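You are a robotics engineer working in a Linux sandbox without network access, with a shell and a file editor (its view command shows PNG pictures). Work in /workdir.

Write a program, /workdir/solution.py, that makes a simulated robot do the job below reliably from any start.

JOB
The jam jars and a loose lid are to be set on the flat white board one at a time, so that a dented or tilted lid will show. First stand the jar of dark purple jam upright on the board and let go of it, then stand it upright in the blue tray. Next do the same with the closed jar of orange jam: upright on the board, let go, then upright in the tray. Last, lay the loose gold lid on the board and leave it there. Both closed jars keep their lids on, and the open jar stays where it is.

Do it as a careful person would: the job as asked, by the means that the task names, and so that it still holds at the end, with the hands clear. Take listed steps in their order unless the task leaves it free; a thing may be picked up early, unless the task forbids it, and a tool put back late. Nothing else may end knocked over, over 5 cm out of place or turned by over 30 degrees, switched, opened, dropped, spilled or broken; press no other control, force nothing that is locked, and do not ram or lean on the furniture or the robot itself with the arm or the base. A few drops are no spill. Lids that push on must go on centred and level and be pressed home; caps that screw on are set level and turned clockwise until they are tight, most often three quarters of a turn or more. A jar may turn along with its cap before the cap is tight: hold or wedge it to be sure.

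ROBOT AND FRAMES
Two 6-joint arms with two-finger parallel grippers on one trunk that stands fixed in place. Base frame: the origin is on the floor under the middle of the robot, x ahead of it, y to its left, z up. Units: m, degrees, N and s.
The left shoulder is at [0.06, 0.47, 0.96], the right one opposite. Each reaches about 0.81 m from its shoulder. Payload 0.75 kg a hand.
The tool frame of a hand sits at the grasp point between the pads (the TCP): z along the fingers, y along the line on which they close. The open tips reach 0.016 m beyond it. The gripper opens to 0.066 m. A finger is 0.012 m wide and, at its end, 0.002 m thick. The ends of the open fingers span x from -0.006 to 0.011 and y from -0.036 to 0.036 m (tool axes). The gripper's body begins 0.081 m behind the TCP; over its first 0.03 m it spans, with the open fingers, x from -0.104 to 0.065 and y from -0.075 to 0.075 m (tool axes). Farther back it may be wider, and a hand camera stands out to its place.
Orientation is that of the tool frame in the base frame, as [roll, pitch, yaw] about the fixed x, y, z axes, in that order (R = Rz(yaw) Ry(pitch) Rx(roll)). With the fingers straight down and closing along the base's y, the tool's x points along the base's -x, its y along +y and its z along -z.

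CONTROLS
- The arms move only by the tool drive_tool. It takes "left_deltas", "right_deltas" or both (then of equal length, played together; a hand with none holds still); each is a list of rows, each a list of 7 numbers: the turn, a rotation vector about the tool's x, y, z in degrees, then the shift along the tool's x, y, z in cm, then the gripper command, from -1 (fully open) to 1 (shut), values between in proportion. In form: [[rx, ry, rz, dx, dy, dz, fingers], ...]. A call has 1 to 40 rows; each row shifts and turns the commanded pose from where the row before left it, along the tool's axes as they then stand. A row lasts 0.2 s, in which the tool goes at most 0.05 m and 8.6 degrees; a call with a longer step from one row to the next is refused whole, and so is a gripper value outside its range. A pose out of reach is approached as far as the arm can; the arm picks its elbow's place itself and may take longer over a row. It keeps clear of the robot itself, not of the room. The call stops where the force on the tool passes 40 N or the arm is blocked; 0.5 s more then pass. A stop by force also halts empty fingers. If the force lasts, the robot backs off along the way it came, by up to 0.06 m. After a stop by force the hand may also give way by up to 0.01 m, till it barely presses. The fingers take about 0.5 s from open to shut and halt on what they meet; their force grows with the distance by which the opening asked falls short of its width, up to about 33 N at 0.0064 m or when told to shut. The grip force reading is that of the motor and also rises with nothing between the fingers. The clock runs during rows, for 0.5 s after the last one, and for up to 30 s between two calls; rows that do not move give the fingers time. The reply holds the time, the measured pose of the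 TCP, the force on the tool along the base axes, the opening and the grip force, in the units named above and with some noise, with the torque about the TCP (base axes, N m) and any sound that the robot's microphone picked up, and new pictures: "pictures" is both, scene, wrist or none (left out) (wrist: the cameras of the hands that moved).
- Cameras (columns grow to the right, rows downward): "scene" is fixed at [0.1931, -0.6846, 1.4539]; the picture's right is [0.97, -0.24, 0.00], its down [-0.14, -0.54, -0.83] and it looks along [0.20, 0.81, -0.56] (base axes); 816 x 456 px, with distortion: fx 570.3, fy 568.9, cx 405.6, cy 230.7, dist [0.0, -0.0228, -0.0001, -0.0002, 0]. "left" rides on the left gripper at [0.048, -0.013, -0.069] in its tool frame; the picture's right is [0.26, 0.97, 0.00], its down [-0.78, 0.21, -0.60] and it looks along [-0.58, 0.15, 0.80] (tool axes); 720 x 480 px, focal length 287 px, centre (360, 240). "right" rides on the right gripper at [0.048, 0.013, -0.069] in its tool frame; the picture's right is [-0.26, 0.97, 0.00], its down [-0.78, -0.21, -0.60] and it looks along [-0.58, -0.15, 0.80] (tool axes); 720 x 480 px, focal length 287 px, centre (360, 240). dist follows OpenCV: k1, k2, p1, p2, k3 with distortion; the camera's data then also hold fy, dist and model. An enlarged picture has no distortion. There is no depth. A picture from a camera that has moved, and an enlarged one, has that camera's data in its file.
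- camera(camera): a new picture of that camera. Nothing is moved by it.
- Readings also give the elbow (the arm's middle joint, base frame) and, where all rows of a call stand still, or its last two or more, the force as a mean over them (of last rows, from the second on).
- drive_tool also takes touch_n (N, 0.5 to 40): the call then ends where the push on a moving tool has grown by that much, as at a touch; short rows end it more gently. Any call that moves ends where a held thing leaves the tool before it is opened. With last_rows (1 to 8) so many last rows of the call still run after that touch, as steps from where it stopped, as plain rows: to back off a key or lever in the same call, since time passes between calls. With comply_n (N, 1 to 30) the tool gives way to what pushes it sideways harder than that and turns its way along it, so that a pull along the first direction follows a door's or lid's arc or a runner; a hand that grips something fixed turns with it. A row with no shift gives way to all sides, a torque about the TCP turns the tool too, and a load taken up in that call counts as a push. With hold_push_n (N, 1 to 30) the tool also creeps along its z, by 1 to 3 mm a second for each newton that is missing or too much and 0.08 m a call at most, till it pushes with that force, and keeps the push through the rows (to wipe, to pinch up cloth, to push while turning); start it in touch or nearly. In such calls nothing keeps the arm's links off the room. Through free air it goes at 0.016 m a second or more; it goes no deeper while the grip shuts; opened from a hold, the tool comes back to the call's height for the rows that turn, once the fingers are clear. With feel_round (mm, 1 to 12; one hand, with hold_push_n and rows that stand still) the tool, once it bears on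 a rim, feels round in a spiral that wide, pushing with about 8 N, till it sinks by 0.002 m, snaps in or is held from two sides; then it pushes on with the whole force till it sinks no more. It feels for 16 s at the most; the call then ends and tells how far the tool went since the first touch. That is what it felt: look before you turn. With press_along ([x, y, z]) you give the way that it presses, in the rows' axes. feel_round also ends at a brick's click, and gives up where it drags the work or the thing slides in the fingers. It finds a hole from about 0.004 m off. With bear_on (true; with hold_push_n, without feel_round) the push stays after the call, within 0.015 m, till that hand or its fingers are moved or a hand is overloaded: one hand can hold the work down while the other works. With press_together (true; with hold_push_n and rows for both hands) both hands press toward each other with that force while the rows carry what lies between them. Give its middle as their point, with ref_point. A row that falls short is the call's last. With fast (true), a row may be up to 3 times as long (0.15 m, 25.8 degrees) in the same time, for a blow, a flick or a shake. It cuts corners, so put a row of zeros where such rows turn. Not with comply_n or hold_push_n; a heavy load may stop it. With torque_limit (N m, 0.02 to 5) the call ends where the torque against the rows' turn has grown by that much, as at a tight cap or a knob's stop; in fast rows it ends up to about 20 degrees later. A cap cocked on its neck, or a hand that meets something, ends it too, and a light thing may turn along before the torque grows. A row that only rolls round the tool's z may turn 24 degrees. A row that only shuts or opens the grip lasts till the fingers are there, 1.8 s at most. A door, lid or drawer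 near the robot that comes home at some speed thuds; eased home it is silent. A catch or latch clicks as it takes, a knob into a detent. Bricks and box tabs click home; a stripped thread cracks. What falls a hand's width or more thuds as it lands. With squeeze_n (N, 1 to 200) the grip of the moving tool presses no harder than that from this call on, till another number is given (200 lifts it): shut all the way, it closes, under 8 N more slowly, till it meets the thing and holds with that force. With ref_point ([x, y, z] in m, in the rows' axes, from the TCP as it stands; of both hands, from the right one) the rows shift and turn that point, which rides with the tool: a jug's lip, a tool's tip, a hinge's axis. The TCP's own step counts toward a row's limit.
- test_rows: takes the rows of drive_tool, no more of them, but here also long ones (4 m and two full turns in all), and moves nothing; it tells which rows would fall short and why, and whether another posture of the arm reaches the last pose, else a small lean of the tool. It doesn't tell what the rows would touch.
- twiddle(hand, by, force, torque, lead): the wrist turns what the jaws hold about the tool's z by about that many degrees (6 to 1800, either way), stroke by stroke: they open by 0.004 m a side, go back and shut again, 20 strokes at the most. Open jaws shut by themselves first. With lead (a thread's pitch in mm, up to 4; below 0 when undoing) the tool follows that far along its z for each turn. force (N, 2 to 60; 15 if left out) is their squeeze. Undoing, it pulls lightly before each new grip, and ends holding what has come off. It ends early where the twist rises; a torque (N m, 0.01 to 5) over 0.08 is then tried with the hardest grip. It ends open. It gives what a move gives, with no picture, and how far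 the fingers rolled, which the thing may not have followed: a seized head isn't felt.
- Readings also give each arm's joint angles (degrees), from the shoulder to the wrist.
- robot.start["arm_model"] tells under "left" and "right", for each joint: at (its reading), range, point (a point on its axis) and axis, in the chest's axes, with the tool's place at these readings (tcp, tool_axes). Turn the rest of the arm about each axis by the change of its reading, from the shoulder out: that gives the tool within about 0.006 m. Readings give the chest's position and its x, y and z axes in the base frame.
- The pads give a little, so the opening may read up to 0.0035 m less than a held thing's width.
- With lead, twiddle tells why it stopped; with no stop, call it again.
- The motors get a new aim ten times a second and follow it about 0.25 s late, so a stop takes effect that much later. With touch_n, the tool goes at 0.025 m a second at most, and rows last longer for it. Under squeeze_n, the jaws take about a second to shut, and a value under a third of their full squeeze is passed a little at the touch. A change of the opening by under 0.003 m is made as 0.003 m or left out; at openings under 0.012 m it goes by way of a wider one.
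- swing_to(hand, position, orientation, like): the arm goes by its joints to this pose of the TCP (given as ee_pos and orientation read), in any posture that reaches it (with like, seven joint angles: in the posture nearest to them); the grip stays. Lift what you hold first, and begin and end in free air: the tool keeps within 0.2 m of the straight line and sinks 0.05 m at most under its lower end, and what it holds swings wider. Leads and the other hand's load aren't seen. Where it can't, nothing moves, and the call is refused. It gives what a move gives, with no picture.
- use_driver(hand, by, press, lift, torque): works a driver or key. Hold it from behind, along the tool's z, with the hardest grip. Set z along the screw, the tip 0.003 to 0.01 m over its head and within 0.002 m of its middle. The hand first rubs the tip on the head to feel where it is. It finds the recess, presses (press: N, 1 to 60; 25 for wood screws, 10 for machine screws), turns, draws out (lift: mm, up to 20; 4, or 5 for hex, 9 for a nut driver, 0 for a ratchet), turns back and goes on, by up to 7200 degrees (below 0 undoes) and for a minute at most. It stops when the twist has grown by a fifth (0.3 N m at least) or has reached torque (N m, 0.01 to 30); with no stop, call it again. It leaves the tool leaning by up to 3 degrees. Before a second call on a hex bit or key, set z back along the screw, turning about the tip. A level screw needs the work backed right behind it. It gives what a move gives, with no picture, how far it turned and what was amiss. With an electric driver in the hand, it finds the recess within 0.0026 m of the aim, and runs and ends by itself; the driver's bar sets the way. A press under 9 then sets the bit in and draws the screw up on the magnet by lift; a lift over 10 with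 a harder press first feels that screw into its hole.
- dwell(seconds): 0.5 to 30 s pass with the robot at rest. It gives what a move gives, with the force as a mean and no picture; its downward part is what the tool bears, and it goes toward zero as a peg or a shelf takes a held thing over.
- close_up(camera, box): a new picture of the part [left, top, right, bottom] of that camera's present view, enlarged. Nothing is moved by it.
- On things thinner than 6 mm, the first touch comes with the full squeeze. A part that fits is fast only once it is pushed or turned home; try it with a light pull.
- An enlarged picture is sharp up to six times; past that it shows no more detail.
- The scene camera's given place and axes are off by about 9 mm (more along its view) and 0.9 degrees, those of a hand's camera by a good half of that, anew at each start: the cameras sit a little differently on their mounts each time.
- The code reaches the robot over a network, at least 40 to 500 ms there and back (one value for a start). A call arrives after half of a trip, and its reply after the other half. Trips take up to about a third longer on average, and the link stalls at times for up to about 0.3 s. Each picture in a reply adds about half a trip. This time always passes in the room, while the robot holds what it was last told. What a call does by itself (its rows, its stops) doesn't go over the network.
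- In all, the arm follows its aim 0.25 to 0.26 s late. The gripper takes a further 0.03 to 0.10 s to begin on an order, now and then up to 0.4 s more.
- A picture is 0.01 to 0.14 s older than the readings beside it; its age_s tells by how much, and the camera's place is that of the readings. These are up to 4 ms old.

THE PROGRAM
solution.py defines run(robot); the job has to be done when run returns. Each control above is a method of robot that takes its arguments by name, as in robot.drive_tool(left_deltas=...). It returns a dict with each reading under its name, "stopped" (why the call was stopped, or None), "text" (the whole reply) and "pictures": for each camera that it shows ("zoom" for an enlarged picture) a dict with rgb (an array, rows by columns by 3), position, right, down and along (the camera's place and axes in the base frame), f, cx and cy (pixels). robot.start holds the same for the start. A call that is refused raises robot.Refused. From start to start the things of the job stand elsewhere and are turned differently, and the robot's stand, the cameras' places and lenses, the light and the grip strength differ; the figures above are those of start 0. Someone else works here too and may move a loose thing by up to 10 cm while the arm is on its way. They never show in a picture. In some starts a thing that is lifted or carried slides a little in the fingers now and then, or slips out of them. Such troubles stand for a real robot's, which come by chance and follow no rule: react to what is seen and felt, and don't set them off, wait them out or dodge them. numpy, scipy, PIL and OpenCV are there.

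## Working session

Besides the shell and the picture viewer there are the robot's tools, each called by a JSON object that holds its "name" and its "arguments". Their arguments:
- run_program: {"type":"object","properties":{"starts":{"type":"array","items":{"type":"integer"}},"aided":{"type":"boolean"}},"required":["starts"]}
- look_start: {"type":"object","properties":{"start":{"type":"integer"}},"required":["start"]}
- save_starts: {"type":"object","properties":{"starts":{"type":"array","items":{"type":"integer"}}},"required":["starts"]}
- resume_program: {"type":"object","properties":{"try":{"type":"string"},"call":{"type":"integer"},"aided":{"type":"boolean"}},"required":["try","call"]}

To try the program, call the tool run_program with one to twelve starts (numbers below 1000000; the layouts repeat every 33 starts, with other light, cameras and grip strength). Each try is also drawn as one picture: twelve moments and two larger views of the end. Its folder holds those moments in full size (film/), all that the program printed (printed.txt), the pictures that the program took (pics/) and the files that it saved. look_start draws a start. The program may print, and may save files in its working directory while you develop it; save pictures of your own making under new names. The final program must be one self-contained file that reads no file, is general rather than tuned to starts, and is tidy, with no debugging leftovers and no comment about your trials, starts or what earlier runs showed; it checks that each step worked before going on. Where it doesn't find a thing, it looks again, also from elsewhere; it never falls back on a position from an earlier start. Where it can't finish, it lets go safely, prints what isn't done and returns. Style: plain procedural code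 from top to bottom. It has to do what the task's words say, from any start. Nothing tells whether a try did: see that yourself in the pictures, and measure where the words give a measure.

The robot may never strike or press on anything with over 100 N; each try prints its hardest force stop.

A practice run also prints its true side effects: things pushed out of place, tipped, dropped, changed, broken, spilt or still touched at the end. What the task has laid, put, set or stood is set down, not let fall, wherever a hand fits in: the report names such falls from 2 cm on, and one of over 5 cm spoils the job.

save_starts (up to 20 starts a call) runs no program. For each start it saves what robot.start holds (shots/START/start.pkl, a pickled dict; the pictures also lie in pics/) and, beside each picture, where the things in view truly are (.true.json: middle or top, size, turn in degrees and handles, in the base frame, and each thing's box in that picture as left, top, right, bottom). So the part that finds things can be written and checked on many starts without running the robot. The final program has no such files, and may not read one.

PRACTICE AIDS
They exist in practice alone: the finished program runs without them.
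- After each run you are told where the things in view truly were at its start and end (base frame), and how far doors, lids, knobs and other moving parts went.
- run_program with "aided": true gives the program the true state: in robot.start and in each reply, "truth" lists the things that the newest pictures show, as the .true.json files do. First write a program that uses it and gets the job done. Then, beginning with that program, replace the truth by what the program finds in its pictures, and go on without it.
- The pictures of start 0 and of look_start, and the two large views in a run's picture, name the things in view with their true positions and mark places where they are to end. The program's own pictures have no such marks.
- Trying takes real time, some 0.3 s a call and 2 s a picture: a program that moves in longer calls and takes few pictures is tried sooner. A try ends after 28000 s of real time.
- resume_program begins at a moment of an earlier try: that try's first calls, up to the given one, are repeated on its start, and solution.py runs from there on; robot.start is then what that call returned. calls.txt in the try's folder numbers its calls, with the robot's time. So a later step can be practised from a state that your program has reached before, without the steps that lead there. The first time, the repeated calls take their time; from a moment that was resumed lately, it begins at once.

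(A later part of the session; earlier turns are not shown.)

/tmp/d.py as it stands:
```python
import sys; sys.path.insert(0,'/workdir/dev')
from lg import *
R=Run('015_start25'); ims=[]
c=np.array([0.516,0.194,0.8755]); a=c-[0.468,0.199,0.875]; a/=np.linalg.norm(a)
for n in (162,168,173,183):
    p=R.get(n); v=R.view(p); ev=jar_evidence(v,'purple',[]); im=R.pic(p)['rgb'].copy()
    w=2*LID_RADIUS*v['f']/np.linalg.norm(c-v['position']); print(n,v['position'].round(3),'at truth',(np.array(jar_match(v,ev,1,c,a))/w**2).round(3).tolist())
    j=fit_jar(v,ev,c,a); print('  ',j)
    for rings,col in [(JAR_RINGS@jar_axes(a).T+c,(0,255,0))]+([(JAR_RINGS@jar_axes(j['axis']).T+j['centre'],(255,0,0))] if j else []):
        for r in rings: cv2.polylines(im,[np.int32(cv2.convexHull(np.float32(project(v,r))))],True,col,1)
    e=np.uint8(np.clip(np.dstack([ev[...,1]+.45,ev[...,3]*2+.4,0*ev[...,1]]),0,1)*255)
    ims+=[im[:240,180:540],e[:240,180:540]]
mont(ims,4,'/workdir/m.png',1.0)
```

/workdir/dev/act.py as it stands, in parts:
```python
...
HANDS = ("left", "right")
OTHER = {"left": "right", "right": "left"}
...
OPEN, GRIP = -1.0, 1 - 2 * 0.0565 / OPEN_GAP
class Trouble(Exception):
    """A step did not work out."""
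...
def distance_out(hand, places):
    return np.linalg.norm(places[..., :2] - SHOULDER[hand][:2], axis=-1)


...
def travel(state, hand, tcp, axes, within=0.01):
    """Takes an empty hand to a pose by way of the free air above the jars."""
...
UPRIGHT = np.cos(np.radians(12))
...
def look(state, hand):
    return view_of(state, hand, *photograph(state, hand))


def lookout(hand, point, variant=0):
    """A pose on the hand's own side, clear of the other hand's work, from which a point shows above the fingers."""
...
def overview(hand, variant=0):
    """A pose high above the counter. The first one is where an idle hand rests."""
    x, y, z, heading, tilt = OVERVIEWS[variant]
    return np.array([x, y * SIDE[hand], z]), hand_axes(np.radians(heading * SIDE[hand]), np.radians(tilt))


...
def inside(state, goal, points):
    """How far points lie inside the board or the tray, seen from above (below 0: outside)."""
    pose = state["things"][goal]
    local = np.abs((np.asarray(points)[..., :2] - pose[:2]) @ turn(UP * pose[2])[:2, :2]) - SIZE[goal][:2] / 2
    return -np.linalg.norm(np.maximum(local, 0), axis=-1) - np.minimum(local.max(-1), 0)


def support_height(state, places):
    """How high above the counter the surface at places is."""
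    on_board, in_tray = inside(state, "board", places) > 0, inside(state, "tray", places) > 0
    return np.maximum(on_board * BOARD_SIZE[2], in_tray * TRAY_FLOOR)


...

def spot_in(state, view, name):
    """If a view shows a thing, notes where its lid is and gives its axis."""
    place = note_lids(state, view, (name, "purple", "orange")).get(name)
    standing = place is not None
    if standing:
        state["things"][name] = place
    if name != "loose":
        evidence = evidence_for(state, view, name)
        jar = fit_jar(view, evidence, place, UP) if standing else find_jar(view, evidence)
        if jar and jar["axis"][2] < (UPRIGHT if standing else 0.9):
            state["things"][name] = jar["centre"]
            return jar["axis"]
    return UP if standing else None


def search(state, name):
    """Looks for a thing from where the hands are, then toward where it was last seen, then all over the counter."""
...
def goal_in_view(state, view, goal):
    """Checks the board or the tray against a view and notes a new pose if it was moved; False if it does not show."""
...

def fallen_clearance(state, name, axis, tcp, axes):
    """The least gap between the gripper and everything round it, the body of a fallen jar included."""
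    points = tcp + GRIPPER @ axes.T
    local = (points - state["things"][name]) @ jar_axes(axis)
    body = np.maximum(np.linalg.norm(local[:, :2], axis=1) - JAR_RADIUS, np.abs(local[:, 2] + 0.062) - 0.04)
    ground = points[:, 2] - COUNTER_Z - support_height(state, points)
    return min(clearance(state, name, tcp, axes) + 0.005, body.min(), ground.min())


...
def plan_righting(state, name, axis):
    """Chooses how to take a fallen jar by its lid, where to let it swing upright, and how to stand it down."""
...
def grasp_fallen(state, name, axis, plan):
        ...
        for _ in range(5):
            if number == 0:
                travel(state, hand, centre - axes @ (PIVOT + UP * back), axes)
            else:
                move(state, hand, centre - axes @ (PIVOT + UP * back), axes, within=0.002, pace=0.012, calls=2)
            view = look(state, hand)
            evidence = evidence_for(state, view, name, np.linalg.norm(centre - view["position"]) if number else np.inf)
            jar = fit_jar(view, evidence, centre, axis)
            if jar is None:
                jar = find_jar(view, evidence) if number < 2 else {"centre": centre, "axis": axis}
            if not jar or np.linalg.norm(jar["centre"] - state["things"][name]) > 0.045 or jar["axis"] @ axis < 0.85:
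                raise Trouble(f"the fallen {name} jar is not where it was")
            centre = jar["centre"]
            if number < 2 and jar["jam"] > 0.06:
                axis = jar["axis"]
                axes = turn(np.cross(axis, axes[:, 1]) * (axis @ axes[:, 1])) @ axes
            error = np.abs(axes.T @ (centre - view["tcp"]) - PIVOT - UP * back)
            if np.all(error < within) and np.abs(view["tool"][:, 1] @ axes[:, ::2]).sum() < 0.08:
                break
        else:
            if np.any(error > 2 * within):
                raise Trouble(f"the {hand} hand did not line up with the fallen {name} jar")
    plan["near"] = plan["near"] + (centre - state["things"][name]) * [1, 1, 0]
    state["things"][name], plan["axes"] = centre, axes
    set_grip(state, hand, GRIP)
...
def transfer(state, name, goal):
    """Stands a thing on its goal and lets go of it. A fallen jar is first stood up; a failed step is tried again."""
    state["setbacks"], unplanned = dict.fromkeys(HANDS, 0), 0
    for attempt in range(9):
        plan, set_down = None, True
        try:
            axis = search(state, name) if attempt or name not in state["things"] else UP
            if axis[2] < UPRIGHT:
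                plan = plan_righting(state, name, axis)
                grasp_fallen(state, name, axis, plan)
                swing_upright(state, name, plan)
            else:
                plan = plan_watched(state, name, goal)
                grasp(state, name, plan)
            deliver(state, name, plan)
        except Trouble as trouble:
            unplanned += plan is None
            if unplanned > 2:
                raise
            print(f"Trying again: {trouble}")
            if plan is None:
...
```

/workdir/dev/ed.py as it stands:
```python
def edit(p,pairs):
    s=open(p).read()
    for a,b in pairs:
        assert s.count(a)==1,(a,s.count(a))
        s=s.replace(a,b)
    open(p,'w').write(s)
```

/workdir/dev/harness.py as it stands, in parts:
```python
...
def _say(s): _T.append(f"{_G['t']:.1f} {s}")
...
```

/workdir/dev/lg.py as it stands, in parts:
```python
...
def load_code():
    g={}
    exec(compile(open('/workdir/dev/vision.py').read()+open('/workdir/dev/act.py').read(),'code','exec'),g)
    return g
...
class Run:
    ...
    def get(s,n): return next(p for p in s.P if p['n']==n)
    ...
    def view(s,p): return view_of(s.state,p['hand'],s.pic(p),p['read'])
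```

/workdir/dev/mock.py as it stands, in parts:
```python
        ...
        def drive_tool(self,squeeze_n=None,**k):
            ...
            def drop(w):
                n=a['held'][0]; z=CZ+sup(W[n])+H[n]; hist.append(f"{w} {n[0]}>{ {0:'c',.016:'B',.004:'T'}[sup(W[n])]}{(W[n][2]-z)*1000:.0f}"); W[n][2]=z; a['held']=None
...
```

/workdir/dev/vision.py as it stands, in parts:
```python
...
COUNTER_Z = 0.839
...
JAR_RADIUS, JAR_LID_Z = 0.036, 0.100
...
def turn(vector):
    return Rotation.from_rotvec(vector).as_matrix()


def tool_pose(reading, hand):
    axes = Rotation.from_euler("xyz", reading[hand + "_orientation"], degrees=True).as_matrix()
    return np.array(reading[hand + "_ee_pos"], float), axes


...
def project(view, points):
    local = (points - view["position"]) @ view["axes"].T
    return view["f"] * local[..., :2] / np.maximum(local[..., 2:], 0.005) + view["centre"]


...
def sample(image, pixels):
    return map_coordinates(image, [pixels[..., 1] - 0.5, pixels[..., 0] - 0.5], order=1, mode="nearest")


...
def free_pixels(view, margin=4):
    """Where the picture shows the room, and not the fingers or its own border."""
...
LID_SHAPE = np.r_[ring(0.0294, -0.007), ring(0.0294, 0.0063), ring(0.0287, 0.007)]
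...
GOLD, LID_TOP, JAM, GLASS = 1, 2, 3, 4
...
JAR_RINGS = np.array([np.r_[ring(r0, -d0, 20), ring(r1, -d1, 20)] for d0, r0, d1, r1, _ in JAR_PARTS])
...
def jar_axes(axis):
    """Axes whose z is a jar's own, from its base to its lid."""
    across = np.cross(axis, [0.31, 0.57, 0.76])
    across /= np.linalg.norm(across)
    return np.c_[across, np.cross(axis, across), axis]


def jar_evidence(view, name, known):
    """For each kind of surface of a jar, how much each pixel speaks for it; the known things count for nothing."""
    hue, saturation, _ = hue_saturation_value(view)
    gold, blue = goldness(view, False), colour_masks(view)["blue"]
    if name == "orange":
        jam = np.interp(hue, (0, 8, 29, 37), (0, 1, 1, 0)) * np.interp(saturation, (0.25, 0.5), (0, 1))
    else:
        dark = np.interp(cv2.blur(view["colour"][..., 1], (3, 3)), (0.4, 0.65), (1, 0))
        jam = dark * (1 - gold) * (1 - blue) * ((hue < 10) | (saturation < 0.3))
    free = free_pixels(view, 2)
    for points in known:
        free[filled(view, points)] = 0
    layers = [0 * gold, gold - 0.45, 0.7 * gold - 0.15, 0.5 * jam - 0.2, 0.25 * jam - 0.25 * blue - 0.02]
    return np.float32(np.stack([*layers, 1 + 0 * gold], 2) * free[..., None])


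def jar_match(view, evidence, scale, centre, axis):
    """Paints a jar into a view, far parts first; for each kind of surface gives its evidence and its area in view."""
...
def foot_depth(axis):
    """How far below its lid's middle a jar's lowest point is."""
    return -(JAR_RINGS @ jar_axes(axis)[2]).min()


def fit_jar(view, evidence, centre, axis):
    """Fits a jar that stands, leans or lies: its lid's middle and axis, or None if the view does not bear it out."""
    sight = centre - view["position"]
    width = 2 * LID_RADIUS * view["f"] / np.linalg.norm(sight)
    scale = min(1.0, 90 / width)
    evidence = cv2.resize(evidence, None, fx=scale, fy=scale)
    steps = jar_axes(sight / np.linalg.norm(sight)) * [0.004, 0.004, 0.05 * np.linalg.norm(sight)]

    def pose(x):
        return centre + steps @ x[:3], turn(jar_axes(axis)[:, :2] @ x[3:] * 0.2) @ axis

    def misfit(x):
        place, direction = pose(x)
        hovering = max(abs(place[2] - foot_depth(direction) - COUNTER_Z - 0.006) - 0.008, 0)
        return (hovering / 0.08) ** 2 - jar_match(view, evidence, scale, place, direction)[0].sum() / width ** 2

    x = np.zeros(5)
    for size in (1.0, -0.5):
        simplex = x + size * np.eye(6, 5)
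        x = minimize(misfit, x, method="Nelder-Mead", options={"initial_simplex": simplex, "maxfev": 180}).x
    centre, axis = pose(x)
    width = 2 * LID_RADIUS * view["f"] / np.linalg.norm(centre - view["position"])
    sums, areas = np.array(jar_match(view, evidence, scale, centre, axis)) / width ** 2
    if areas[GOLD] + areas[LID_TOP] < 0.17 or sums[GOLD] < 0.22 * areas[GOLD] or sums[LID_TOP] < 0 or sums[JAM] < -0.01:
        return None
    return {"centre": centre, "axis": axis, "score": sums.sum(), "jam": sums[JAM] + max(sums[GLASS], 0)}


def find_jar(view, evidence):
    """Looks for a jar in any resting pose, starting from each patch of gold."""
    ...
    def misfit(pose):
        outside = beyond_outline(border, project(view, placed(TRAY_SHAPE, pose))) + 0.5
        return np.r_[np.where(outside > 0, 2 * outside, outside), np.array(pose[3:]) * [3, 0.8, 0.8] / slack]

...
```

View /workdir/m.png

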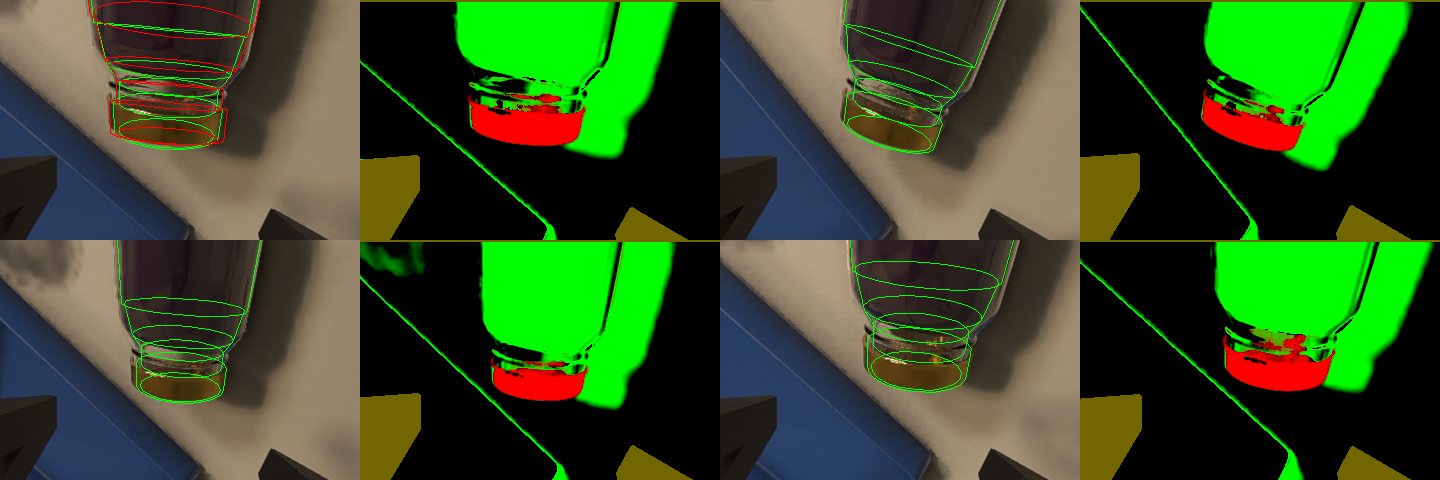

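```bash
cd /workdir
cat > dev/fallenset.py <<'E'
# (R, picture, name, true lid centre, true axis) for jars that are not upright (or upright ones with standing=True)
import sys; sys.path.insert(0,'/workdir/dev')
from lg import *
def jars_in(p,R):
    T=p['truth'] or []; lids=[np.array(t['centre']) for t in T if t['name']=='lid']
    for t in T:
        if t['name'][:3] in('blu','apr') and 'jar' in t['name']:
            c=np.array(t['centre']); L=[l for l in lids if abs(np.linalg.norm(l-c)-.048)<.003]
            if L: yield ('purple' if t['name'][0]=='b' else 'orange'),L[0],(L[0]-c)/np.linalg.norm(L[0]-c)
def fallen_cases(pattern='0[12]*',standing=False):
    for d in sorted(glob.glob(f'/workdir/runs/{pattern}/log.pkl')):
        run=d.split('/')[-2]
        try: R=Run(run)
        except Exception as e: continue
        for p in R.P:
            for name,c,a in jars_in(p,R):
                if (a[2]>.97)==standing: yield R,run,p,name,c,a
E
cat > /tmp/e.py <<'E'
import sys; sys.path.insert(0,'/workdir/dev')
from fallenset import *
import collections
c=collections.defaultdict(list)
for R,run,p,name,cc,a in fallen_cases(): c[run,name,tuple(cc.round(2)),tuple(a.round(1))].append(p['hand'][0]+str(p['n']))
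for k,v in c.items(): print(k[0],k[1],np.array(k[2]),np.array(k[3]),len(v),*v[:8])
# colour of jam vs shadow
R=Run('015_start25'); v=R.view(R.get(168)); s=cv2.GaussianBlur(v['colour'],(0,0),1.5)
for nm,(x,y) in dict(jam=(380,30),jam2=(350,60),jam3=(400,60),shadow=(470,40),shadow2=(455,90),shadow3=(425,150)).items(): print(nm,s[y,x].round(3))
E
python3 /tmp/e.py
```

```text
010_start35 purple [ 0.46 -0.04  0.88] [ 0.1 -1.   0. ] 11 l167 r169 l175 r179 l184 r188 l198 l203
010_start35 purple [ 0.54 -0.03  0.88] [ 0.1 -1.   0. ] 7 l221 l223 l225 l227 l229 l231 l233
012_start41 orange [ 0.39 -0.14  0.88] [ 0.4 -0.9  0. ] 10 l262 r263 r269 l271 r276 r279 r283 r286
013_start42 purple [0.48 0.16 0.88] [0.6 0.8 0. ] 7 l167 r170 l177 l181 l185 l189 l193
013_start42 orange [ 0.39 -0.18  0.88] [ 0.1 -1.   0. ] 8 r314 l315 r319 l321 r326 r329 r332 r335
015_start25 purple [0.52 0.19 0.88] [ 1.  -0.1  0. ] 35 l153 r154 r158 l162 l168 l173 l177 r178
jam [0.198 0.132 0.216]
jam2 [0.276 0.209 0.284]
jam3 [0.239 0.209 0.247]
shadow [0.322 0.319 0.3  ]
shadow2 [0.343 0.34  0.325]
shadow3 [0.375 0.377 0.37 ]
```

```bash
cd /workdir; cat > dev/evalf2.py <<'E'
# fit_jar from perturbed truth + find_jar, on logged pictures of fallen jars (and a sample of standing ones)
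import sys; sys.path.insert(0,'/workdir/dev')
from fallenset import *
import time
mode=sys.argv[1]; rng=np.random.default_rng(0); rows=[]; pat=sys.argv[2] if len(sys.argv)>2 else '0[12]*'
for k,(R,run,p,name,c,a) in enumerate(fallen_cases(pat,standing=mode=='s')):
    if mode=='s' and k%41: continue
    v=R.view(p); px=project(v,LID_SHAPE@jar_axes(a).T+c); free=free_pixels(v)
    if sample(free.astype(float),px).mean()<.8 or (c-v['position'])@v['axes'][2]<.03: continue
    others=[t for t in p['truth'] if 'jar' in t['name'] and np.linalg.norm(np.array(t['centre'])-c)>.055]
    rg=np.linalg.norm(c-v['position']); known=[np.vstack(JAR_RINGS)+np.array(t['centre'])+[0,0,.048] for t in others if np.linalg.norm(t['centre']-v['position'])<(rg if rg<.15 else 9)]
    ev=jar_evidence(v,name,known); s=(c-v['position'])/rg
    def err(j):
        if not j: return [np.nan]*3
        d=j['centre']-c; return [np.linalg.norm(d-s*(d@s))*1e3,d@s*1e3,np.degrees(np.arccos(min(j['axis']@a,1)))]
    e1=err(fit_jar(v,ev,c+rng.normal(0,.002+.008*rg,3),turn(rng.normal(0,.1,3))@a)); e2=err(find_jar(v,ev)) if mode!='s' else [0]*3
    rows.append((run,name,p['n'],rg,a@s,*e1,*e2))
    if mode=='v': print(run[1:3]+run[9:],name[0],p['hand'][0],p['n'],f'{rg:.2f} {a@s:.1f}',np.round(e1).tolist(),np.round(e2).tolist())
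for name in('purple','orange'):
    for lo,hi in((0,.13),(.13,.25),(.25,.45),(.45,1)):
        A=np.array([r[5:] for r in rows if r[1]==name and lo<r[3]<=hi])
        if len(A): print(name,lo,hi,len(A),'none',np.isnan(A[:,[0,3]]).sum(0),'med',np.nanmedian(np.abs(A),0).round(1),'p90',np.nanpercentile(np.abs(A),90,axis=0).round(1))
E
(OMP_NUM_THREADS=1 python3 dev/evalf2.py f > /tmp/f.txt 2>&1 & OMP_NUM_THREADS=1 python3 dev/evalf2.py s '01[345]*' > /tmp/s.txt 2>&1; wait); grep -v -i "warn\|return" /tmp/f.txt; echo; cut -c1-120 /tmp/s.txt
```

```text
  if len(A): print(name,lo,hi,len(A),'none',np.isnan(A[:,[0,3]]).sum(0),'med',np.nanmedian(np.abs(A),0).round(1),'p90',np.nanpercentile(np.abs(A),90,axis=0).round(1))
purple 0 0.13 5 none [2 5] med [ 2.2 12.9 12.8  nan  nan  nan] p90 [ 2.2 13.4 16.   nan  nan  nan]
purple 0.13 0.25 29 none [15 15] med [3.4 6.  5.4 6.4 9.4 5.8] p90 [ 5.6 11.6 12.3  9.  17.  19.3]
purple 0.25 0.45 4 none [2 2] med [ 5.4  1.5  4.7  8.9 16.9 16.7] p90 [ 7.7  2.3  4.9  9.  29.1 25. ]
purple 0.45 1 20 none [2 3] med [ 3.8 15.  12.5  3.7 12.3 13.1] p90 [ 8.7 28.4 22.8  4.2 16.9 13.8]
orange 0 0.13 7 none [0 3] med [4.7 0.9 2.7 5.  1.8 1.7] p90 [5.5 2.7 2.8 5.4 2.8 2.6]
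orange 0.13 0.25 3 none [0 0] med [5.7 3.3 1.1 5.7 3.2 1.3] p90 [5.8 4.5 2.5 5.9 4.3 2.5]
orange 0.25 0.45 3 none [1 1] med [ 2.2 12.   2.1  2.4 12.6  2.6] p90 [ 3.5 12.3  2.5  3.6 13.1  3.2]
orange 0.45 1 1 none [0 0] med [ 2.5  1.2  4.7  2.7 10.5  6.5] p90 [ 2.5  1.2  4.7  2.7 10.5  6.5]

purple 0 0.13 9 none [0 0] med [5.  4.  2.8 0.  0.  0. ] p90 [16.8 23.9 23.8  0.   0.   0. ]
purple 0.13 0.25 4 none [0 0] med [3.3 0.9 4.4 0.  0.  0. ] p90 [5.1 1.9 6.9 0.  0.  0. ]
purple 0.25 0.45 7 none [0 0] med [4.4 5.2 4.1 0.  0.  0. ] p90 [10.8 52.2 10.5  0.   0.   0. ]
purple 0.45 1 18 none [4 0] med [ 3.5 17.2  1.3  0.   0.   0. ] p90 [ 5.4 37.3 14.2  0.   0.   0. ]
orange 0 0.13 5 none [0 0] med [5.  1.4 1.4 0.  0.  0. ] p90 [ 5.4  3.2 16.8  0.   0.   0. ]
orange 0.13 0.25 4 none [0 0] med [3.6 4.  2.4 0.  0.  0. ] p90 [ 6.7 10.3  2.6  0.   0.   0. ]
orange 0.25 0.45 16 none [3 0] med [4.2 8.8 2.  0.  0.  0. ] p90 [ 7.6 72.8 10.6  0.   0.   0. ]
orange 0.45 1 11 none [3 0] med [ 3.7 21.1  6.3  0.   0.   0. ] p90 [ 5.4 63.2 10.4  0.   0.   0. ]
```

```bash
cd /workdir; PYTHONPATH=dev python3 - <<'E'
from ed import edit
edit('dev/vision.py',[('''    if name == "orange":
        jam = np.interp(hue, (0, 8, 29, 37), (0, 1, 1, 0)) * np.interp(saturation, (0.25, 0.5), (0, 1))
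    else:
        dark = np.interp(cv2.blur(view["colour"][..., 1], (3, 3)), (0.4, 0.65), (1, 0))
        jam = dark * (1 - gold) * (1 - blue) * ((hue < 10) | (saturation < 0.3))
''','''    if name == "orange":
        jam = maybe_jam = np.interp(hue, (0, 8, 29, 37), (0, 1, 1, 0)) * np.interp(saturation, (0.25, 0.5), (0, 1))
    else:
        # Dark without a purple tint may be jam or shadow, and counts neither way.
        r, g, b = np.moveaxis(cv2.GaussianBlur(view["colour"], (0, 0), 1.5), 2, 0)
        maybe_jam = np.interp(g, (0.4, 0.65), (1, 0)) * (1 - gold) * (1 - blue) * ((hue < 10) | (saturation < 0.3))
        jam = maybe_jam * np.interp((r + b) / (2 * g + 0.02), (1.0, 1.12), (0, 1)) * (r > 0.9 * g)
'''),('''    layers = [0 * gold, gold - 0.45, 0.7 * gold - 0.15, 0.5 * jam - 0.2, 0.25 * jam - 0.25 * blue - 0.02]
''','''    layers = [0 * gold, gold - 0.45, 0.7 * gold - 0.15, 0.3 * jam + 0.2 * (maybe_jam - 1), 0.25 * (jam - blue) - 0.02]
''')])
E
cat > /tmp/ev.sh <<'E'
cd /workdir; (OMP_NUM_THREADS=1 python3 -W ignore dev/evalf2.py ${1:-f} > /tmp/f.txt 2>&1 & OMP_NUM_THREADS=1 python3 -W ignore dev/evalf2.py s '01[345]*' > /tmp/s.txt 2>&1; wait); cat /tmp/f.txt; echo; sed 's/ 0\. *0\. *0\. *\]/]/g' /tmp/s.txt
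E
bash /tmp/ev.sh | grep -v ^orange
```

```text
purple 0 0.13 5 none [0 5] med [2.3 7.3 4.1 nan nan nan] p90 [5.  8.3 4.7 nan nan nan]
purple 0.13 0.25 29 none [0 2] med [ 2.2  9.3  5.4  3.  12.4  9.1] p90 [ 5.2 15.7 10.4  7.  19.6 15.2]
purple 0.25 0.45 4 none [1 1] med [2.5 2.6 4.7 7.5 2.  7.7] p90 [ 6.4  3.9  9.5  8.3 21.  22.9]
purple 0.45 1 20 none [2 3] med [ 3.5  8.8 10.9  3.5  6.  12.1] p90 [ 7.9 14.5 23.2  8.1 13.8 23.6]

purple 0 0.13 9 none [0 0] med [5.3 5.7 4.4] p90 [17.  33.5 16.3 ]
purple 0.13 0.25 4 none [0 0] med [3.  2.5 3.2] p90 [5.  3.9 5. ]
purple 0.25 0.45 7 none [0 0] med [ 5.4 14.   3.2 ] p90 [10.4 58.7 10.  ]
purple 0.45 1 18 none [6 0] med [ 3.1 18.9  2.  ] p90 [ 5.2 25.1  5.6 ]
```

```bash
cd /workdir; python3 -W ignore dev/evalf2.py v | head -72 | awk '$5<0.3' | awk 'NR<22 || NR%3==0'; python3 /tmp/d.py >/dev/null
```

```text
1035 p l 198 0.18 0.5 [5.0, 14.0, 4.0] [5.0, 12.0, 4.0]
1035 p l 203 0.18 0.5 [5.0, 11.0, 5.0] [nan, nan, nan]
1035 p l 207 0.13 0.5 [4.0, -0.0, 6.0] [5.0, 5.0, 3.0]
1035 p l 210 0.11 0.6 [5.0, 3.0, 3.0] [nan, nan, nan]
1035 p l 213 0.09 0.6 [4.0, -2.0, 4.0] [nan, nan, nan]
1035 p l 221 0.21 0.5 [5.0, 4.0, 3.0] [10.0, 12.0, 14.0]
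1035 p l 223 0.21 0.5 [6.0, 7.0, 5.0] [7.0, 9.0, 7.0]
1035 p l 225 0.21 0.5 [3.0, 2.0, 5.0] [6.0, 9.0, 6.0]
1035 p l 227 0.21 0.5 [6.0, 6.0, 4.0] [7.0, 9.0, 7.0]
1035 p l 229 0.21 0.5 [4.0, -0.0, 4.0] [7.0, 9.0, 7.0]
1035 p l 231 0.21 0.5 [5.0, 9.0, 3.0] [7.0, 9.0, 7.0]
1035 p l 233 0.21 0.5 [3.0, 1.0, 8.0] [6.0, 11.0, 5.0]
1241 o l 262 0.26 0.8 [nan, nan, nan] [nan, nan, nan]
1241 o r 276 0.18 -0.6 [5.0, 2.0, 3.0] [5.0, 2.0, 3.0]
1241 o r 279 0.13 -0.7 [5.0, 1.0, 3.0] [4.0, 1.0, 3.0]
1241 o r 283 0.10 -0.7 [5.0, 1.0, 3.0] [nan, nan, nan]
1241 o r 286 0.10 -0.7 [5.0, 1.0, 3.0] [5.0, 1.0, 2.0]
1241 o r 290 0.09 -0.8 [5.0, 0.0, 3.0] [nan, nan, nan]
1241 o r 293 0.09 -0.8 [4.0, 0.0, 2.0] [nan, nan, nan]
1342 p l 167 0.27 0.2 [7.0, 2.0, 2.0] [8.0, 2.0, 3.0]
1342 p l 177 0.19 -0.7 [2.0, -8.0, 3.0] [2.0, -8.0, 2.0]
1342 p l 189 0.10 -0.9 [1.0, -8.0, 4.0] [nan, nan, nan]
1342 o r 329 0.14 -0.5 [6.0, 3.0, 1.0] [6.0, 3.0, 1.0]
1525 p l 162 0.17 0.2 [1.0, -11.0, 8.0] [0.0, -12.0, 8.0]
1525 p l 177 0.26 0.4 [2.0, -3.0, 5.0] [8.0, -26.0, 27.0]
1525 p l 193 0.18 0.3 [1.0, -16.0, 9.0] [1.0, -17.0, 11.0]
1525 p l 207 0.25 0.5 [1.0, 6.0, 1.0] [5.0, -28.0, 20.0]
1525 p l 223 0.19 0.4 [2.0, -13.0, 8.0] [3.0, -14.0, 11.0]
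1525 p l 236 0.18 0.3 [2.0, -17.0, 11.0] [1.0, -15.0, 10.0]
```

View /workdir/m.png

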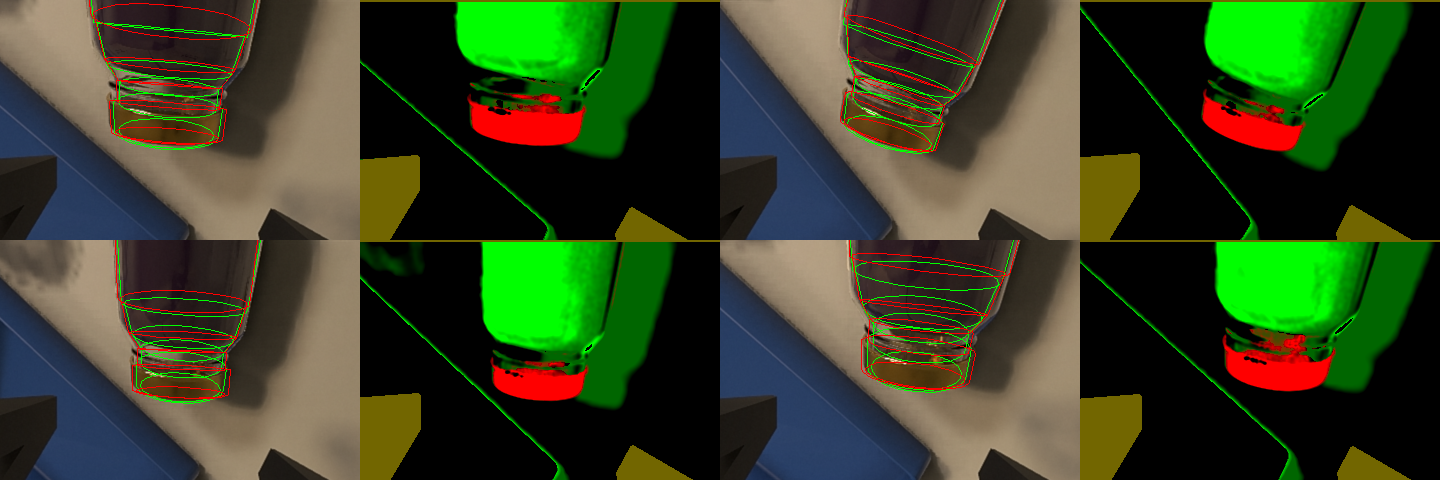

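```bash
cd /workdir; PYTHONPATH=dev python3 - <<'E'
from ed import edit
edit('dev/vision.py',[('''    def misfit(x):
        place, direction = pose(x)
        hovering = max(abs(place[2] - foot_depth(direction) - COUNTER_Z - 0.006) - 0.008, 0)
        return (hovering / 0.08) ** 2 - jar_match(view, evidence, scale, place, direction)[0].sum() / width ** 2

    x = np.zeros(5)
    for size in (1.0, -0.5):
        simplex = x + size * np.eye(6, 5)
        x = minimize(misfit, x, method="Nelder-Mead", options={"initial_simplex": simplex, "maxfev": 180}).x
    centre, axis = pose(x)
''','''    def misfit(x, body):
        place, direction = pose(x)
        hovering = max(abs(place[2] - foot_depth(direction) - COUNTER_Z - 0.006) - 0.008, 0)
        sums = jar_match(view, evidence, scale, place, direction)[0]
        return (hovering / 0.08) ** 2 - (sums[:JAM].sum() + body * sums[JAM:].sum()) / width ** 2

    # The body tells which way the jar points; the lid's outline tells best how far off it is.
    x = np.zeros(5)
    for size, body in ((1.0, 1.0), (-0.5, BODY[0]), (0.4, BODY[1])):
        options = {"initial_simplex": x + size * np.eye(6, 5), "maxfev": 150}
        x = minimize(misfit, x, body, method="Nelder-Mead", options=options).x
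    centre, axis = pose(x)
'''),('def fit_jar(','import os; BODY=eval(os.environ.get("BODY","(.3,.3)"))\ndef fit_jar(')])
E
for b in .3,.3 .3,.1; do echo "== $b"; BODY=$b bash /tmp/ev.sh | sed -E 's/ +/ /g'; done
```

```text
== .3,.3
purple 0 0.13 5 none [1 5] med [2.2 7. 3.3 nan nan nan] p90 [4.7 7.8 4. nan nan nan]
purple 0.13 0.25 29 none [0 3] med [2.2 8.9 6.4 2.1 9.8 6.8] p90 [ 5.5 11.2 9. 6.8 13.1 10.7]
purple 0.25 0.45 4 none [1 1] med [2.1 3.9 4.5 2.3 4.5 4.9] p90 [ 6.2 6. 10.7 6.7 4.8 10.9]
purple 0.45 1 20 none [2 3] med [ 3. 8.7 10. 3.4 9.1 13.3] p90 [ 7.4 19. 23.9 7.7 19.3 23.8]
orange 0 0.13 7 none [0 4] med [4.8 1.3 1.9 5.2 2.9 0.6] p90 [5.4 2.8 2.6 5.6 3.1 2. ]
orange 0.13 0.25 3 none [0 0] med [5.7 3.2 0.7 5.6 3. 1.1] p90 [5.9 4. 2.2 5.9 4.1 2.5]
orange 0.25 0.45 3 none [1 1] med [ 2.4 10.2 2.3 2.4 11.7 2.4] p90 [ 3.7 10.7 3. 3.6 12. 3.1]
orange 0.45 1 1 none [0 0] med [ 3. 2.3 4.7 2.7 10.2 6.5] p90 [ 3. 2.3 4.7 2.7 10.2 6.5]

purple 0 0.13 9 none [0 0] med [5. 4.6 4.2] p90 [18.9 32.7 15. ]
purple 0.13 0.25 4 none [0 0] med [3. 2.1 2.2] p90 [4.9 2.8 4.6]
purple 0.25 0.45 7 none [0 0] med [ 5. 19. 2.9 ] p90 [10.9 50.1 7.9 ]
purple 0.45 1 18 none [5 0] med [ 3.5 18.1 1.4 ] p90 [ 4.5 34.8 7.1 ]
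orange 0 0.13 5 none [0 0] med [5.1 4.1 1.1] p90 [ 5.4 4.2 18.1 ]
orange 0.13 0.25 4 none [0 0] med [3.8 3.6 2.3] p90 [6.9 9.2 2.4]
orange 0.25 0.45 16 none [3 0] med [4.3 8.9 2. ] p90 [ 7.2 34.7 9.2 ]
orange 0.45 1 11 none [3 0] med [ 4.2 18.5 4.5 ] p90 [ 5.5 45.8 9. ]
== .3,.1
purple 0 0.13 5 none [1 5] med [2.2 6.9 3.2 nan nan nan] p90 [4.6 7.7 3.9 nan nan nan]
purple 0.13 0.25 29 none [0 3] med [1.9 7.2 6.3 2.3 9.4 6.8] p90 [ 5.4 10.4 8.4 6.9 13.3 10.7]
purple 0.25 0.45 4 none [1 1] med [2.1 4.5 4.7 2.6 1.7 5.1] p90 [ 6.2 6.1 10.7 6.5 4.5 10.8]
purple 0.45 1 20 none [2 3] med [ 2.8 8.8 10. 3.5 12.8 13.5] p90 [ 7.3 22.4 24.1 7.7 19.9 24.1]
orange 0 0.13 7 none [0 4] med [4.8 1.3 1.1 5.3 2.9 0.8] p90 [5.4 3. 2. 5.6 3.3 1.1]
orange 0.13 0.25 3 none [0 0] med [5.7 3.4 0.7 5.6 3.2 0.8] p90 [6. 4. 1.4 5.9 4.2 1.8]
orange 0.25 0.45 3 none [1 1] med [ 2.4 9.7 2.5 2.4 10.5 2.3] p90 [ 3.7 9.8 3. 3.6 10.6 2.8]
orange 0.45 1 1 none [0 0] med [ 3.1 3.5 4.3 2.7 10.2 6.4] p90 [ 3.1 3.5 4.3 2.7 10.2 6.4]

purple 0 0.13 9 none [0 0] med [4.8 4.6 4.2] p90 [19.1 32.3 14.9 ]
purple 0.13 0.25 4 none [0 0] med [3. 2.3 2.2] p90 [4.9 2.8 4.8]
purple 0.25 0.45 7 none [0 0] med [ 5. 19.1 3.1 ] p90 [10.7 49.9 6.5 ]
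purple 0.45 1 18 none [5 0] med [ 3.5 18.1 1.4 ] p90 [ 4.6 34.2 7.1 ]
orange 0 0.13 5 none [0 0] med [5.3 4.3 1.1] p90 [ 5.5 7.6 20. ]
orange 0.13 0.25 4 none [0 0] med [3.7 3.4 2.1] p90 [6.8 9.1 2.4]
orange 0.25 0.45 16 none [3 0] med [3.8 8.9 2. ] p90 [ 8.6 30.4 8.4 ]
orange 0.45 1 11 none [3 0] med [ 3.9 19.1 4.1 ] p90 [ 4.6 52.9 7.6 ]
```

```bash
cd /workdir; PYTHONPATH=dev python3 - <<'E'
from ed import edit
edit('dev/vision.py',[('''    def misfit(x, body):
        place, direction = pose(x)
        hovering = max(abs(place[2] - foot_depth(direction) - COUNTER_Z - 0.006) - 0.008, 0)
        sums = jar_match(view, evidence, scale, place, direction)[0]
        return (hovering / 0.08) ** 2 - (sums[:JAM].sum() + body * sums[JAM:].sum()) / width ** 2

    # The body tells which way the jar points; the lid's outline tells best how far off it is.
    x = np.zeros(5)
    for size, body in ((1.0, 1.0), (-0.5, BODY[0]), (0.4, BODY[1])):
        options = {"initial_simplex": x + size * np.eye(6, 5), "maxfev": 150}
        x = minimize(misfit, x, body, method="Nelder-Mead", options=options).x
    centre, axis = pose(x)
''','''    def misfit(x):
        place, direction = pose(x)
        hovering = max(abs(place[2] - foot_depth(direction) - COUNTER_Z - 0.006) - 0.008, 0)
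        return (hovering / 0.08) ** 2 - jar_match(view, evidence, scale, place, direction)[0].sum() / width ** 2

    x = np.zeros(5)
    for size in (1.0, -0.5):
        simplex = x + size * np.eye(6, 5)
        x = minimize(misfit, x, method="Nelder-Mead", options={"initial_simplex": simplex, "maxfev": 180}).x
    centre, axis = pose(x)
'''),('import os; BODY=eval(os.environ.get("BODY","(.3,.3)"))\n','')])
edit('dev/act.py',[('''def spot_in(state, view, name):
''','''def at_rest(state, view, jar):
    """A fallen jar's lid and axis. Clear of all edges it lies flat, which tells its range better than its size does."""
    centre, axis = jar["centre"], jar["axis"]
    body, sight = centre - np.linspace(0, 0.1, 6)[:, None] * axis, centre - view["position"]
    floors = support_height(state, body)
    rise = COUNTER_Z + floors[0] + JAR_RADIUS - centre[2]
    clear = np.ptp(floors) == 0 and np.abs(inside(state, "tray", body)).min() > 0.01
    if clear and abs(axis[2]) < 0.45 and abs(rise) < 0.03 and sight[2] < -0.4 * np.linalg.norm(sight):
        centre, axis = centre + sight * rise / sight[2], axis - sight * axis[2] / sight[2]
    return centre, axis / np.linalg.norm(axis)


def spot_in(state, view, name):
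'''),('''            state["things"][name] = jar["centre"]
            return jar["axis"]
''','''            state["things"][name], axis = at_rest(state, view, jar)
            return axis
'''),('''            if jar is None:
                jar = find_jar(view, evidence) if number < 2 else {"centre": centre, "axis": axis}
            if not jar or np.linalg.norm(jar["centre"] - state["things"][name]) > 0.045 or jar["axis"] @ axis < 0.85:
                raise Trouble(f"the fallen {name} jar is not where it was")
            centre = jar["centre"]
            if number < 2 and jar["jam"] > 0.06:
                axis = jar["axis"]
                axes = turn(np.cross(axis, axes[:, 1]) * (axis @ axes[:, 1])) @ axes
''','''            if jar is None:
                jar = find_jar(view, evidence) if number < 2 else {"centre": centre, "axis": axis}
            centre, seen_axis = at_rest(state, view, jar) if jar else (np.inf, axis)
            if np.linalg.norm(centre - state["things"][name]) > 0.045 or seen_axis @ axis < 0.85:
                raise Trouble(f"the fallen {name} jar is not where it was")
            if number < 2 and jar["jam"] > 0.06:
                axis = seen_axis
                axes = turn(np.cross(axis, axes[:, 1]) * (axis @ axes[:, 1])) @ axes
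'''),('''def fallen_clearance(''','''def find_tray_again(state):
    """Has a hand look at the tray, which a falling jar may have pushed."""
    for variant in (0, 2):
        for hand in sorted(HANDS, key=lambda hand: distance_out(hand, state["things"]["tray"])):
            travel(state, OTHER[hand], *overview(OTHER[hand]), within=0.03)
            travel(state, hand, *lookout(hand, state["things"]["tray"], variant), within=0.02)
            if goal_in_view(state, look(state, hand), "tray"):
                return


def fallen_clearance('''),('''            if axis[2] < UPRIGHT:
                plan = plan_righting(state, name, axis)
''','''            if axis[2] < UPRIGHT:
                find_tray_again(state)
                axis = search(state, name)
            if axis[2] < UPRIGHT:
                plan = plan_righting(state, name, axis)
''')])
E
cat > dev/drop.py <<'E'


# ---- development: open the fingers over an edge, once per transfer ----
_G['cap']=1700; _G['drop']=None; _G['dropped']={}
_route=route
def route(state,name,plan,end,end_heading):
    r=_route(state,name,plan,end,end_heading); key=(name,plan['goal']); _G['drop']=None
    rng=_G.setdefault('rng',np.random.default_rng(int(abs(sum(state['robot'].start['left_force'])*1e3)+state['things']['board'][0]*1e7)))
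    if name!='loose' and plan['goal'] and key not in _G['dropped']:
        P=np.array([p for p,h in r]); k=np.linspace(0,len(P)-1,200); T=np.stack([np.interp(k,range(len(P)),P[:,j]) for j in range(3)],1)
        b,t=inside(state,'board',T),inside(state,'tray',T); ds=np.linalg.norm(np.gradient(T[:,:2],axis=0),axis=1)
        w=ds*(((b>-.02)&(b<.003))|(np.abs(t)<.03))
        if w.sum()>0:
            j=rng.choice(200,p=w/w.sum()); j=min(j,198); d=T[j+1,:2]-T[j,:2]
            _G['drop']=(key,T[j,:2]-state['things'][name][:2]+tool_pose(state['reading'],plan['hand'])[0][:2],d/np.linalg.norm(d),plan['hand'],f'board {b[j]*1e3:.0f} tray {t[j]*1e3:.0f} h {(T[j,2]-COUNTER_Z-.1)*1e3:.0f}')
    return r
_drive=drive
def drive(state,hand,rows,**o):
    D=_G['drop']; rows=np.array(rows,float)
    if D and D[3]==hand and state['grip'][hand]==GRIP and rows.any():
        tcp,tool=tool_pose(state['reading'],hand); ends=tcp+np.cumsum(rows[:,3:],0)@tool.T/100
        past=np.nonzero(((ends[:,:2]-D[1])@D[2]>0.003)&(np.linalg.norm(ends[:,:2]-D[1],axis=1)<.04))[0]
        if len(past) or (tcp[:2]-D[1])@D[2]>0 and np.linalg.norm(tcp[:2]-D[1])<.02:
            k=past[0] if len(past) else 0; rows=np.r_[rows[:k+2],np.zeros((1,6))]; g=np.where(np.arange(len(rows))>=k,-1,GRIP)
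            _G['dropped'][D[0]]=1; _G['drop']=None; _say(f'DROP {D[0]} {D[4]}')
            reply=state['robot'].drive_tool(**{hand+'_deltas':np.c_[rows,g].tolist()}); state['reading']={**state['reading'],**reply}; state['settled'][hand]=False
            return reply['stopped']
    return _drive(state,hand,rows,**o)
E
cat > build.sh <<'E'
#!/bin/bash
cd /workdir; cat dev/vision.py dev/act.py > solution.py; [ -n "$1" ] && cat dev/harness.py >> solution.py; [ "$1" = drop ] && cat dev/drop.py >> solution.py; python3 -m py_compile solution.py
E
./build.sh; awk 'length>120' solution.py; sed -n 55,100p dev/mock.py | cut -c1-220; python3 dev/mock.py 3:tpurple 5:torange 2>&1 | tail -4 | cut -c1-400
```

```text
                        N['hits'].add((n,len(hist),'>'.join(fr[1:]),round(-pen.min()*1000),tuple((g['GRIPPER'][pen.argmin()]*1000).round().astype(int).tolist())))
                    if a['held'] and a['held'][0]!=n and np.linalg.norm((W[a['held'][0]]-W[n])[:2])<.066 and W[a['held'][0]][2]-H[a['held'][0]]<W[n][2]+.007: N['hits'].add('carried>'+n)
            a['cmd']=p,T
            def drop(w):
                n=a['held'][0]; z=CZ+sup(W[n])+H[n]; hist.append(f"{w} {n[0]}>{ {0:'c',.016:'B',.004:'T'}[sup(W[n])]}{(W[n][2]-z)*1000:.0f}"); W[n][2]=z; a['held']=None
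            if r[6]>-.9 and a['gap']>.065:
                a['gap']=0
                for n in H:
                    loc=Tc.T@(W[n]-pc)
                    if np.linalg.norm(loc-[0,0,.006])<.012: a['held']=n,loc*[1,0,1]; a['gap']=.06; hist.append(h[0]); a['since']=N['calls']
            if r[6]<-.9:
                a['gap']=.066
                if a['held']: drop('put')
            for e in N['ev'][:1]:
                if e[0]=='m' and not a['held'] and np.linalg.norm(pc-W[e[1:]])<.12: shift(e[1:]); N['ev'].pop(0)
                if e[0]=='o' and pc[2]<1.0: shift(e[1:]); N['ev'].pop(0)
                if a['held'] and N['calls']-a['since']>=8:
                    if e[0]=='s' and a['held'][0]==e[1:]: drop('SLIP'); a['gap']=0; N['ev'].pop(0)
                    if e[0]=='t' and a['held'][0]==e[1:] and N['calls']-a['since']>=8+seed%12 and len([x for x in hist if x in 'lr'])>=(1,2)[seed%2]+2*(e[1]=='o'): drop('SLIP'); tip(e[1:]); a['gap']=0; N['ev'].pop(0)
                    if e[0]=='g' and (e[1:]=='board')==(sum(x=='l' or x=='r' for x in hist)%2==1): shift(e[1:]); N['ev'].pop(0)
            return {h+'_ee_pos':pc.tolist(),h+'_orientation':Rotation.from_matrix(Tc).as_euler('xyz',degrees=True).tolist(),h+'_joint angles':a['q'].tolist(),h+'_finger_gap':a['gap'],h+'_force':[0,0,a['F']],'stopped':Non
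    def look(state,h):
        g['drive'](state,h,np.zeros((1,6))); p,T=g['hand_pose'](state,h); sg=-g['SIDE'][h]
        return dict(tcp=p,tool=T,position=p+T@[.048,.013*sg,-.069],axes=np.array([[-.26*sg,.97,0],[-.78,-.21*sg,-.6],[-.58,-.15*sg,.8]])@T.T,f=287,centre=np.array([360,240]))
    def vis(v,p): u=g['project'](v,p); return 30<u[0]<690 and 20<u[1]<300 and np.linalg.norm(p-v['position'])<.6
    def goal_in_view(state,v,goal):
        if not vis(v,np.r_[W[goal][:2],CZ]): return False
        if np.linalg.norm(W[goal]-state['things'][goal])>.008: state['things'][goal]=W[goal].copy()
        return True
    def jar(v,n):
        sg=W[n]-v['position']; sg/=np.linalg.norm(sg)
        return dict(centre=W[n].copy(),axis=AX[n].copy(),jam=1,score=1) if vis(v,W[n]) and sg@AX[n]<.7 else None
    def survey(state): state['things'].update({k:v.copy() for k,v in W.items()}); g['park'](state)
    g.update(look=look,survey=survey,goal_in_view=goal_in_view,fit_lid=lambda *a:None,goldness=lambda *a:0,free_pixels=lambda *a:np.zeros(1),
      find_open_jar=lambda v,c:W['open'].copy() if vis(v,W['open']) else None,
      find_lids=lambda v:[dict(centre=W[n].copy(),axis=np.array([0,0,1.]),fit=1,seen=1,kind=n) for n in H if vis(v,W[n]) and AX[n][2]>.9],
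      evidence_for=lambda st,v,n,r=0:n, fit_jar=lambda v,n,c,ax:jar(v,n) if np.linalg.norm(c-W[n])<.03 else None, find_jar=jar,print=lambda t:hist.append('<'+t.replace('Trying again: ','')+'>'))
    t=time.time(); g['run'](R())
    print(s,ev,' '.join(hist),'| calls',N['calls'],'maxq',round(N['maxq']),'HITS '+str(N['hits']) if N['hits'] else '',f'{time.time()-t:.0f}s')
if __name__=='__main__':
    for a in sys.argv[1:]:
        a=a.split(':')+['','0']; trial(int(a[0]),a[1],int(a[2] or 0))
3 tpurple l SLIP p>c30 TIP[0.46, 0.22]@6 <the left hand lost what it held> l put p>c-0 l put p>B-0 l put p>T-0 r put o>B-0 l put o>T0 r put l>B0 <Done.> | calls 310 maxq 85  3s
5 torange l put p>B-0 l put p>T0 r SLIP o>B14 TIP[0.39, -0.04]@6 <the right hand lost what it held> r put o>B0 l put o>B-0 r put o>T-0 r put l>B0 <Done.> | calls 283 maxq 59  3s
```

```bash
cd /workdir; PYTHONPATH=dev python3 - <<'E'
from ed import edit
edit('dev/evalf2.py',[("        d=j['centre']-c;","        if mode!='s': st={'things':{k:np.r_[t['centre'][:2],np.radians(t['turn'])] for k,t in(('board',TB),('tray',TT))}}; j=dict(zip(('centre','axis'),at_rest(st,v,j)))\n        d=j['centre']-c;"),
("    def err(j):","    TB,TT=({'centre':R.state['things'][k][:2],'turn':np.degrees(R.state['things'][k][2])} for k in('board','tray'))\n    def err(j):")])
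E
python3 -W ignore dev/evalf2.py f | sed -E 's/ +/ /g'; ./build.sh drop
```

```text
purple 0 0.13 5 none [0 5] med [2.4 1.6 1.8 nan nan nan] p90 [5.2 7.1 3.8 nan nan nan]
purple 0.13 0.25 29 none [0 2] med [2.4 1.7 1.8 3.3 2.3 1.7] p90 [5.1 7.3 3.5 6.9 8.2 4.8]
purple 0.25 0.45 4 none [1 1] med [2.6 1.8 1.2 7.5 6.1 1.4] p90 [6.4 4.6 1.4 9.2 6.4 1.5]
purple 0.45 1 20 none [2 3] med [3.5 3. 2. 3.5 4. 1.4] p90 [8.1 5.8 4.7 8.3 7.6 2.2]
orange 0 0.13 7 none [0 3] med [4.9 4.3 2.5 5.1 4.9 2. ] p90 [5.7 6.2 3.1 5.6 6.4 2.4]
orange 0.13 0.25 3 none [0 0] med [5.7 4.5 1.7 5.7 4.4 1.6] p90 [5.9 5.2 2.3 6. 5.2 2.2]
orange 0.25 0.45 3 none [1 1] med [2.2 3. 1.3 2.4 3. 1.3] p90 [3.4 4. 1.3 3.5 4.1 1.3]
orange 0.45 1 1 none [0 0] med [2.5 1.6 4.5 2.7 2.6 4.2] p90 [2.5 1.6 4.5 2.7 2.6 4.2]
```

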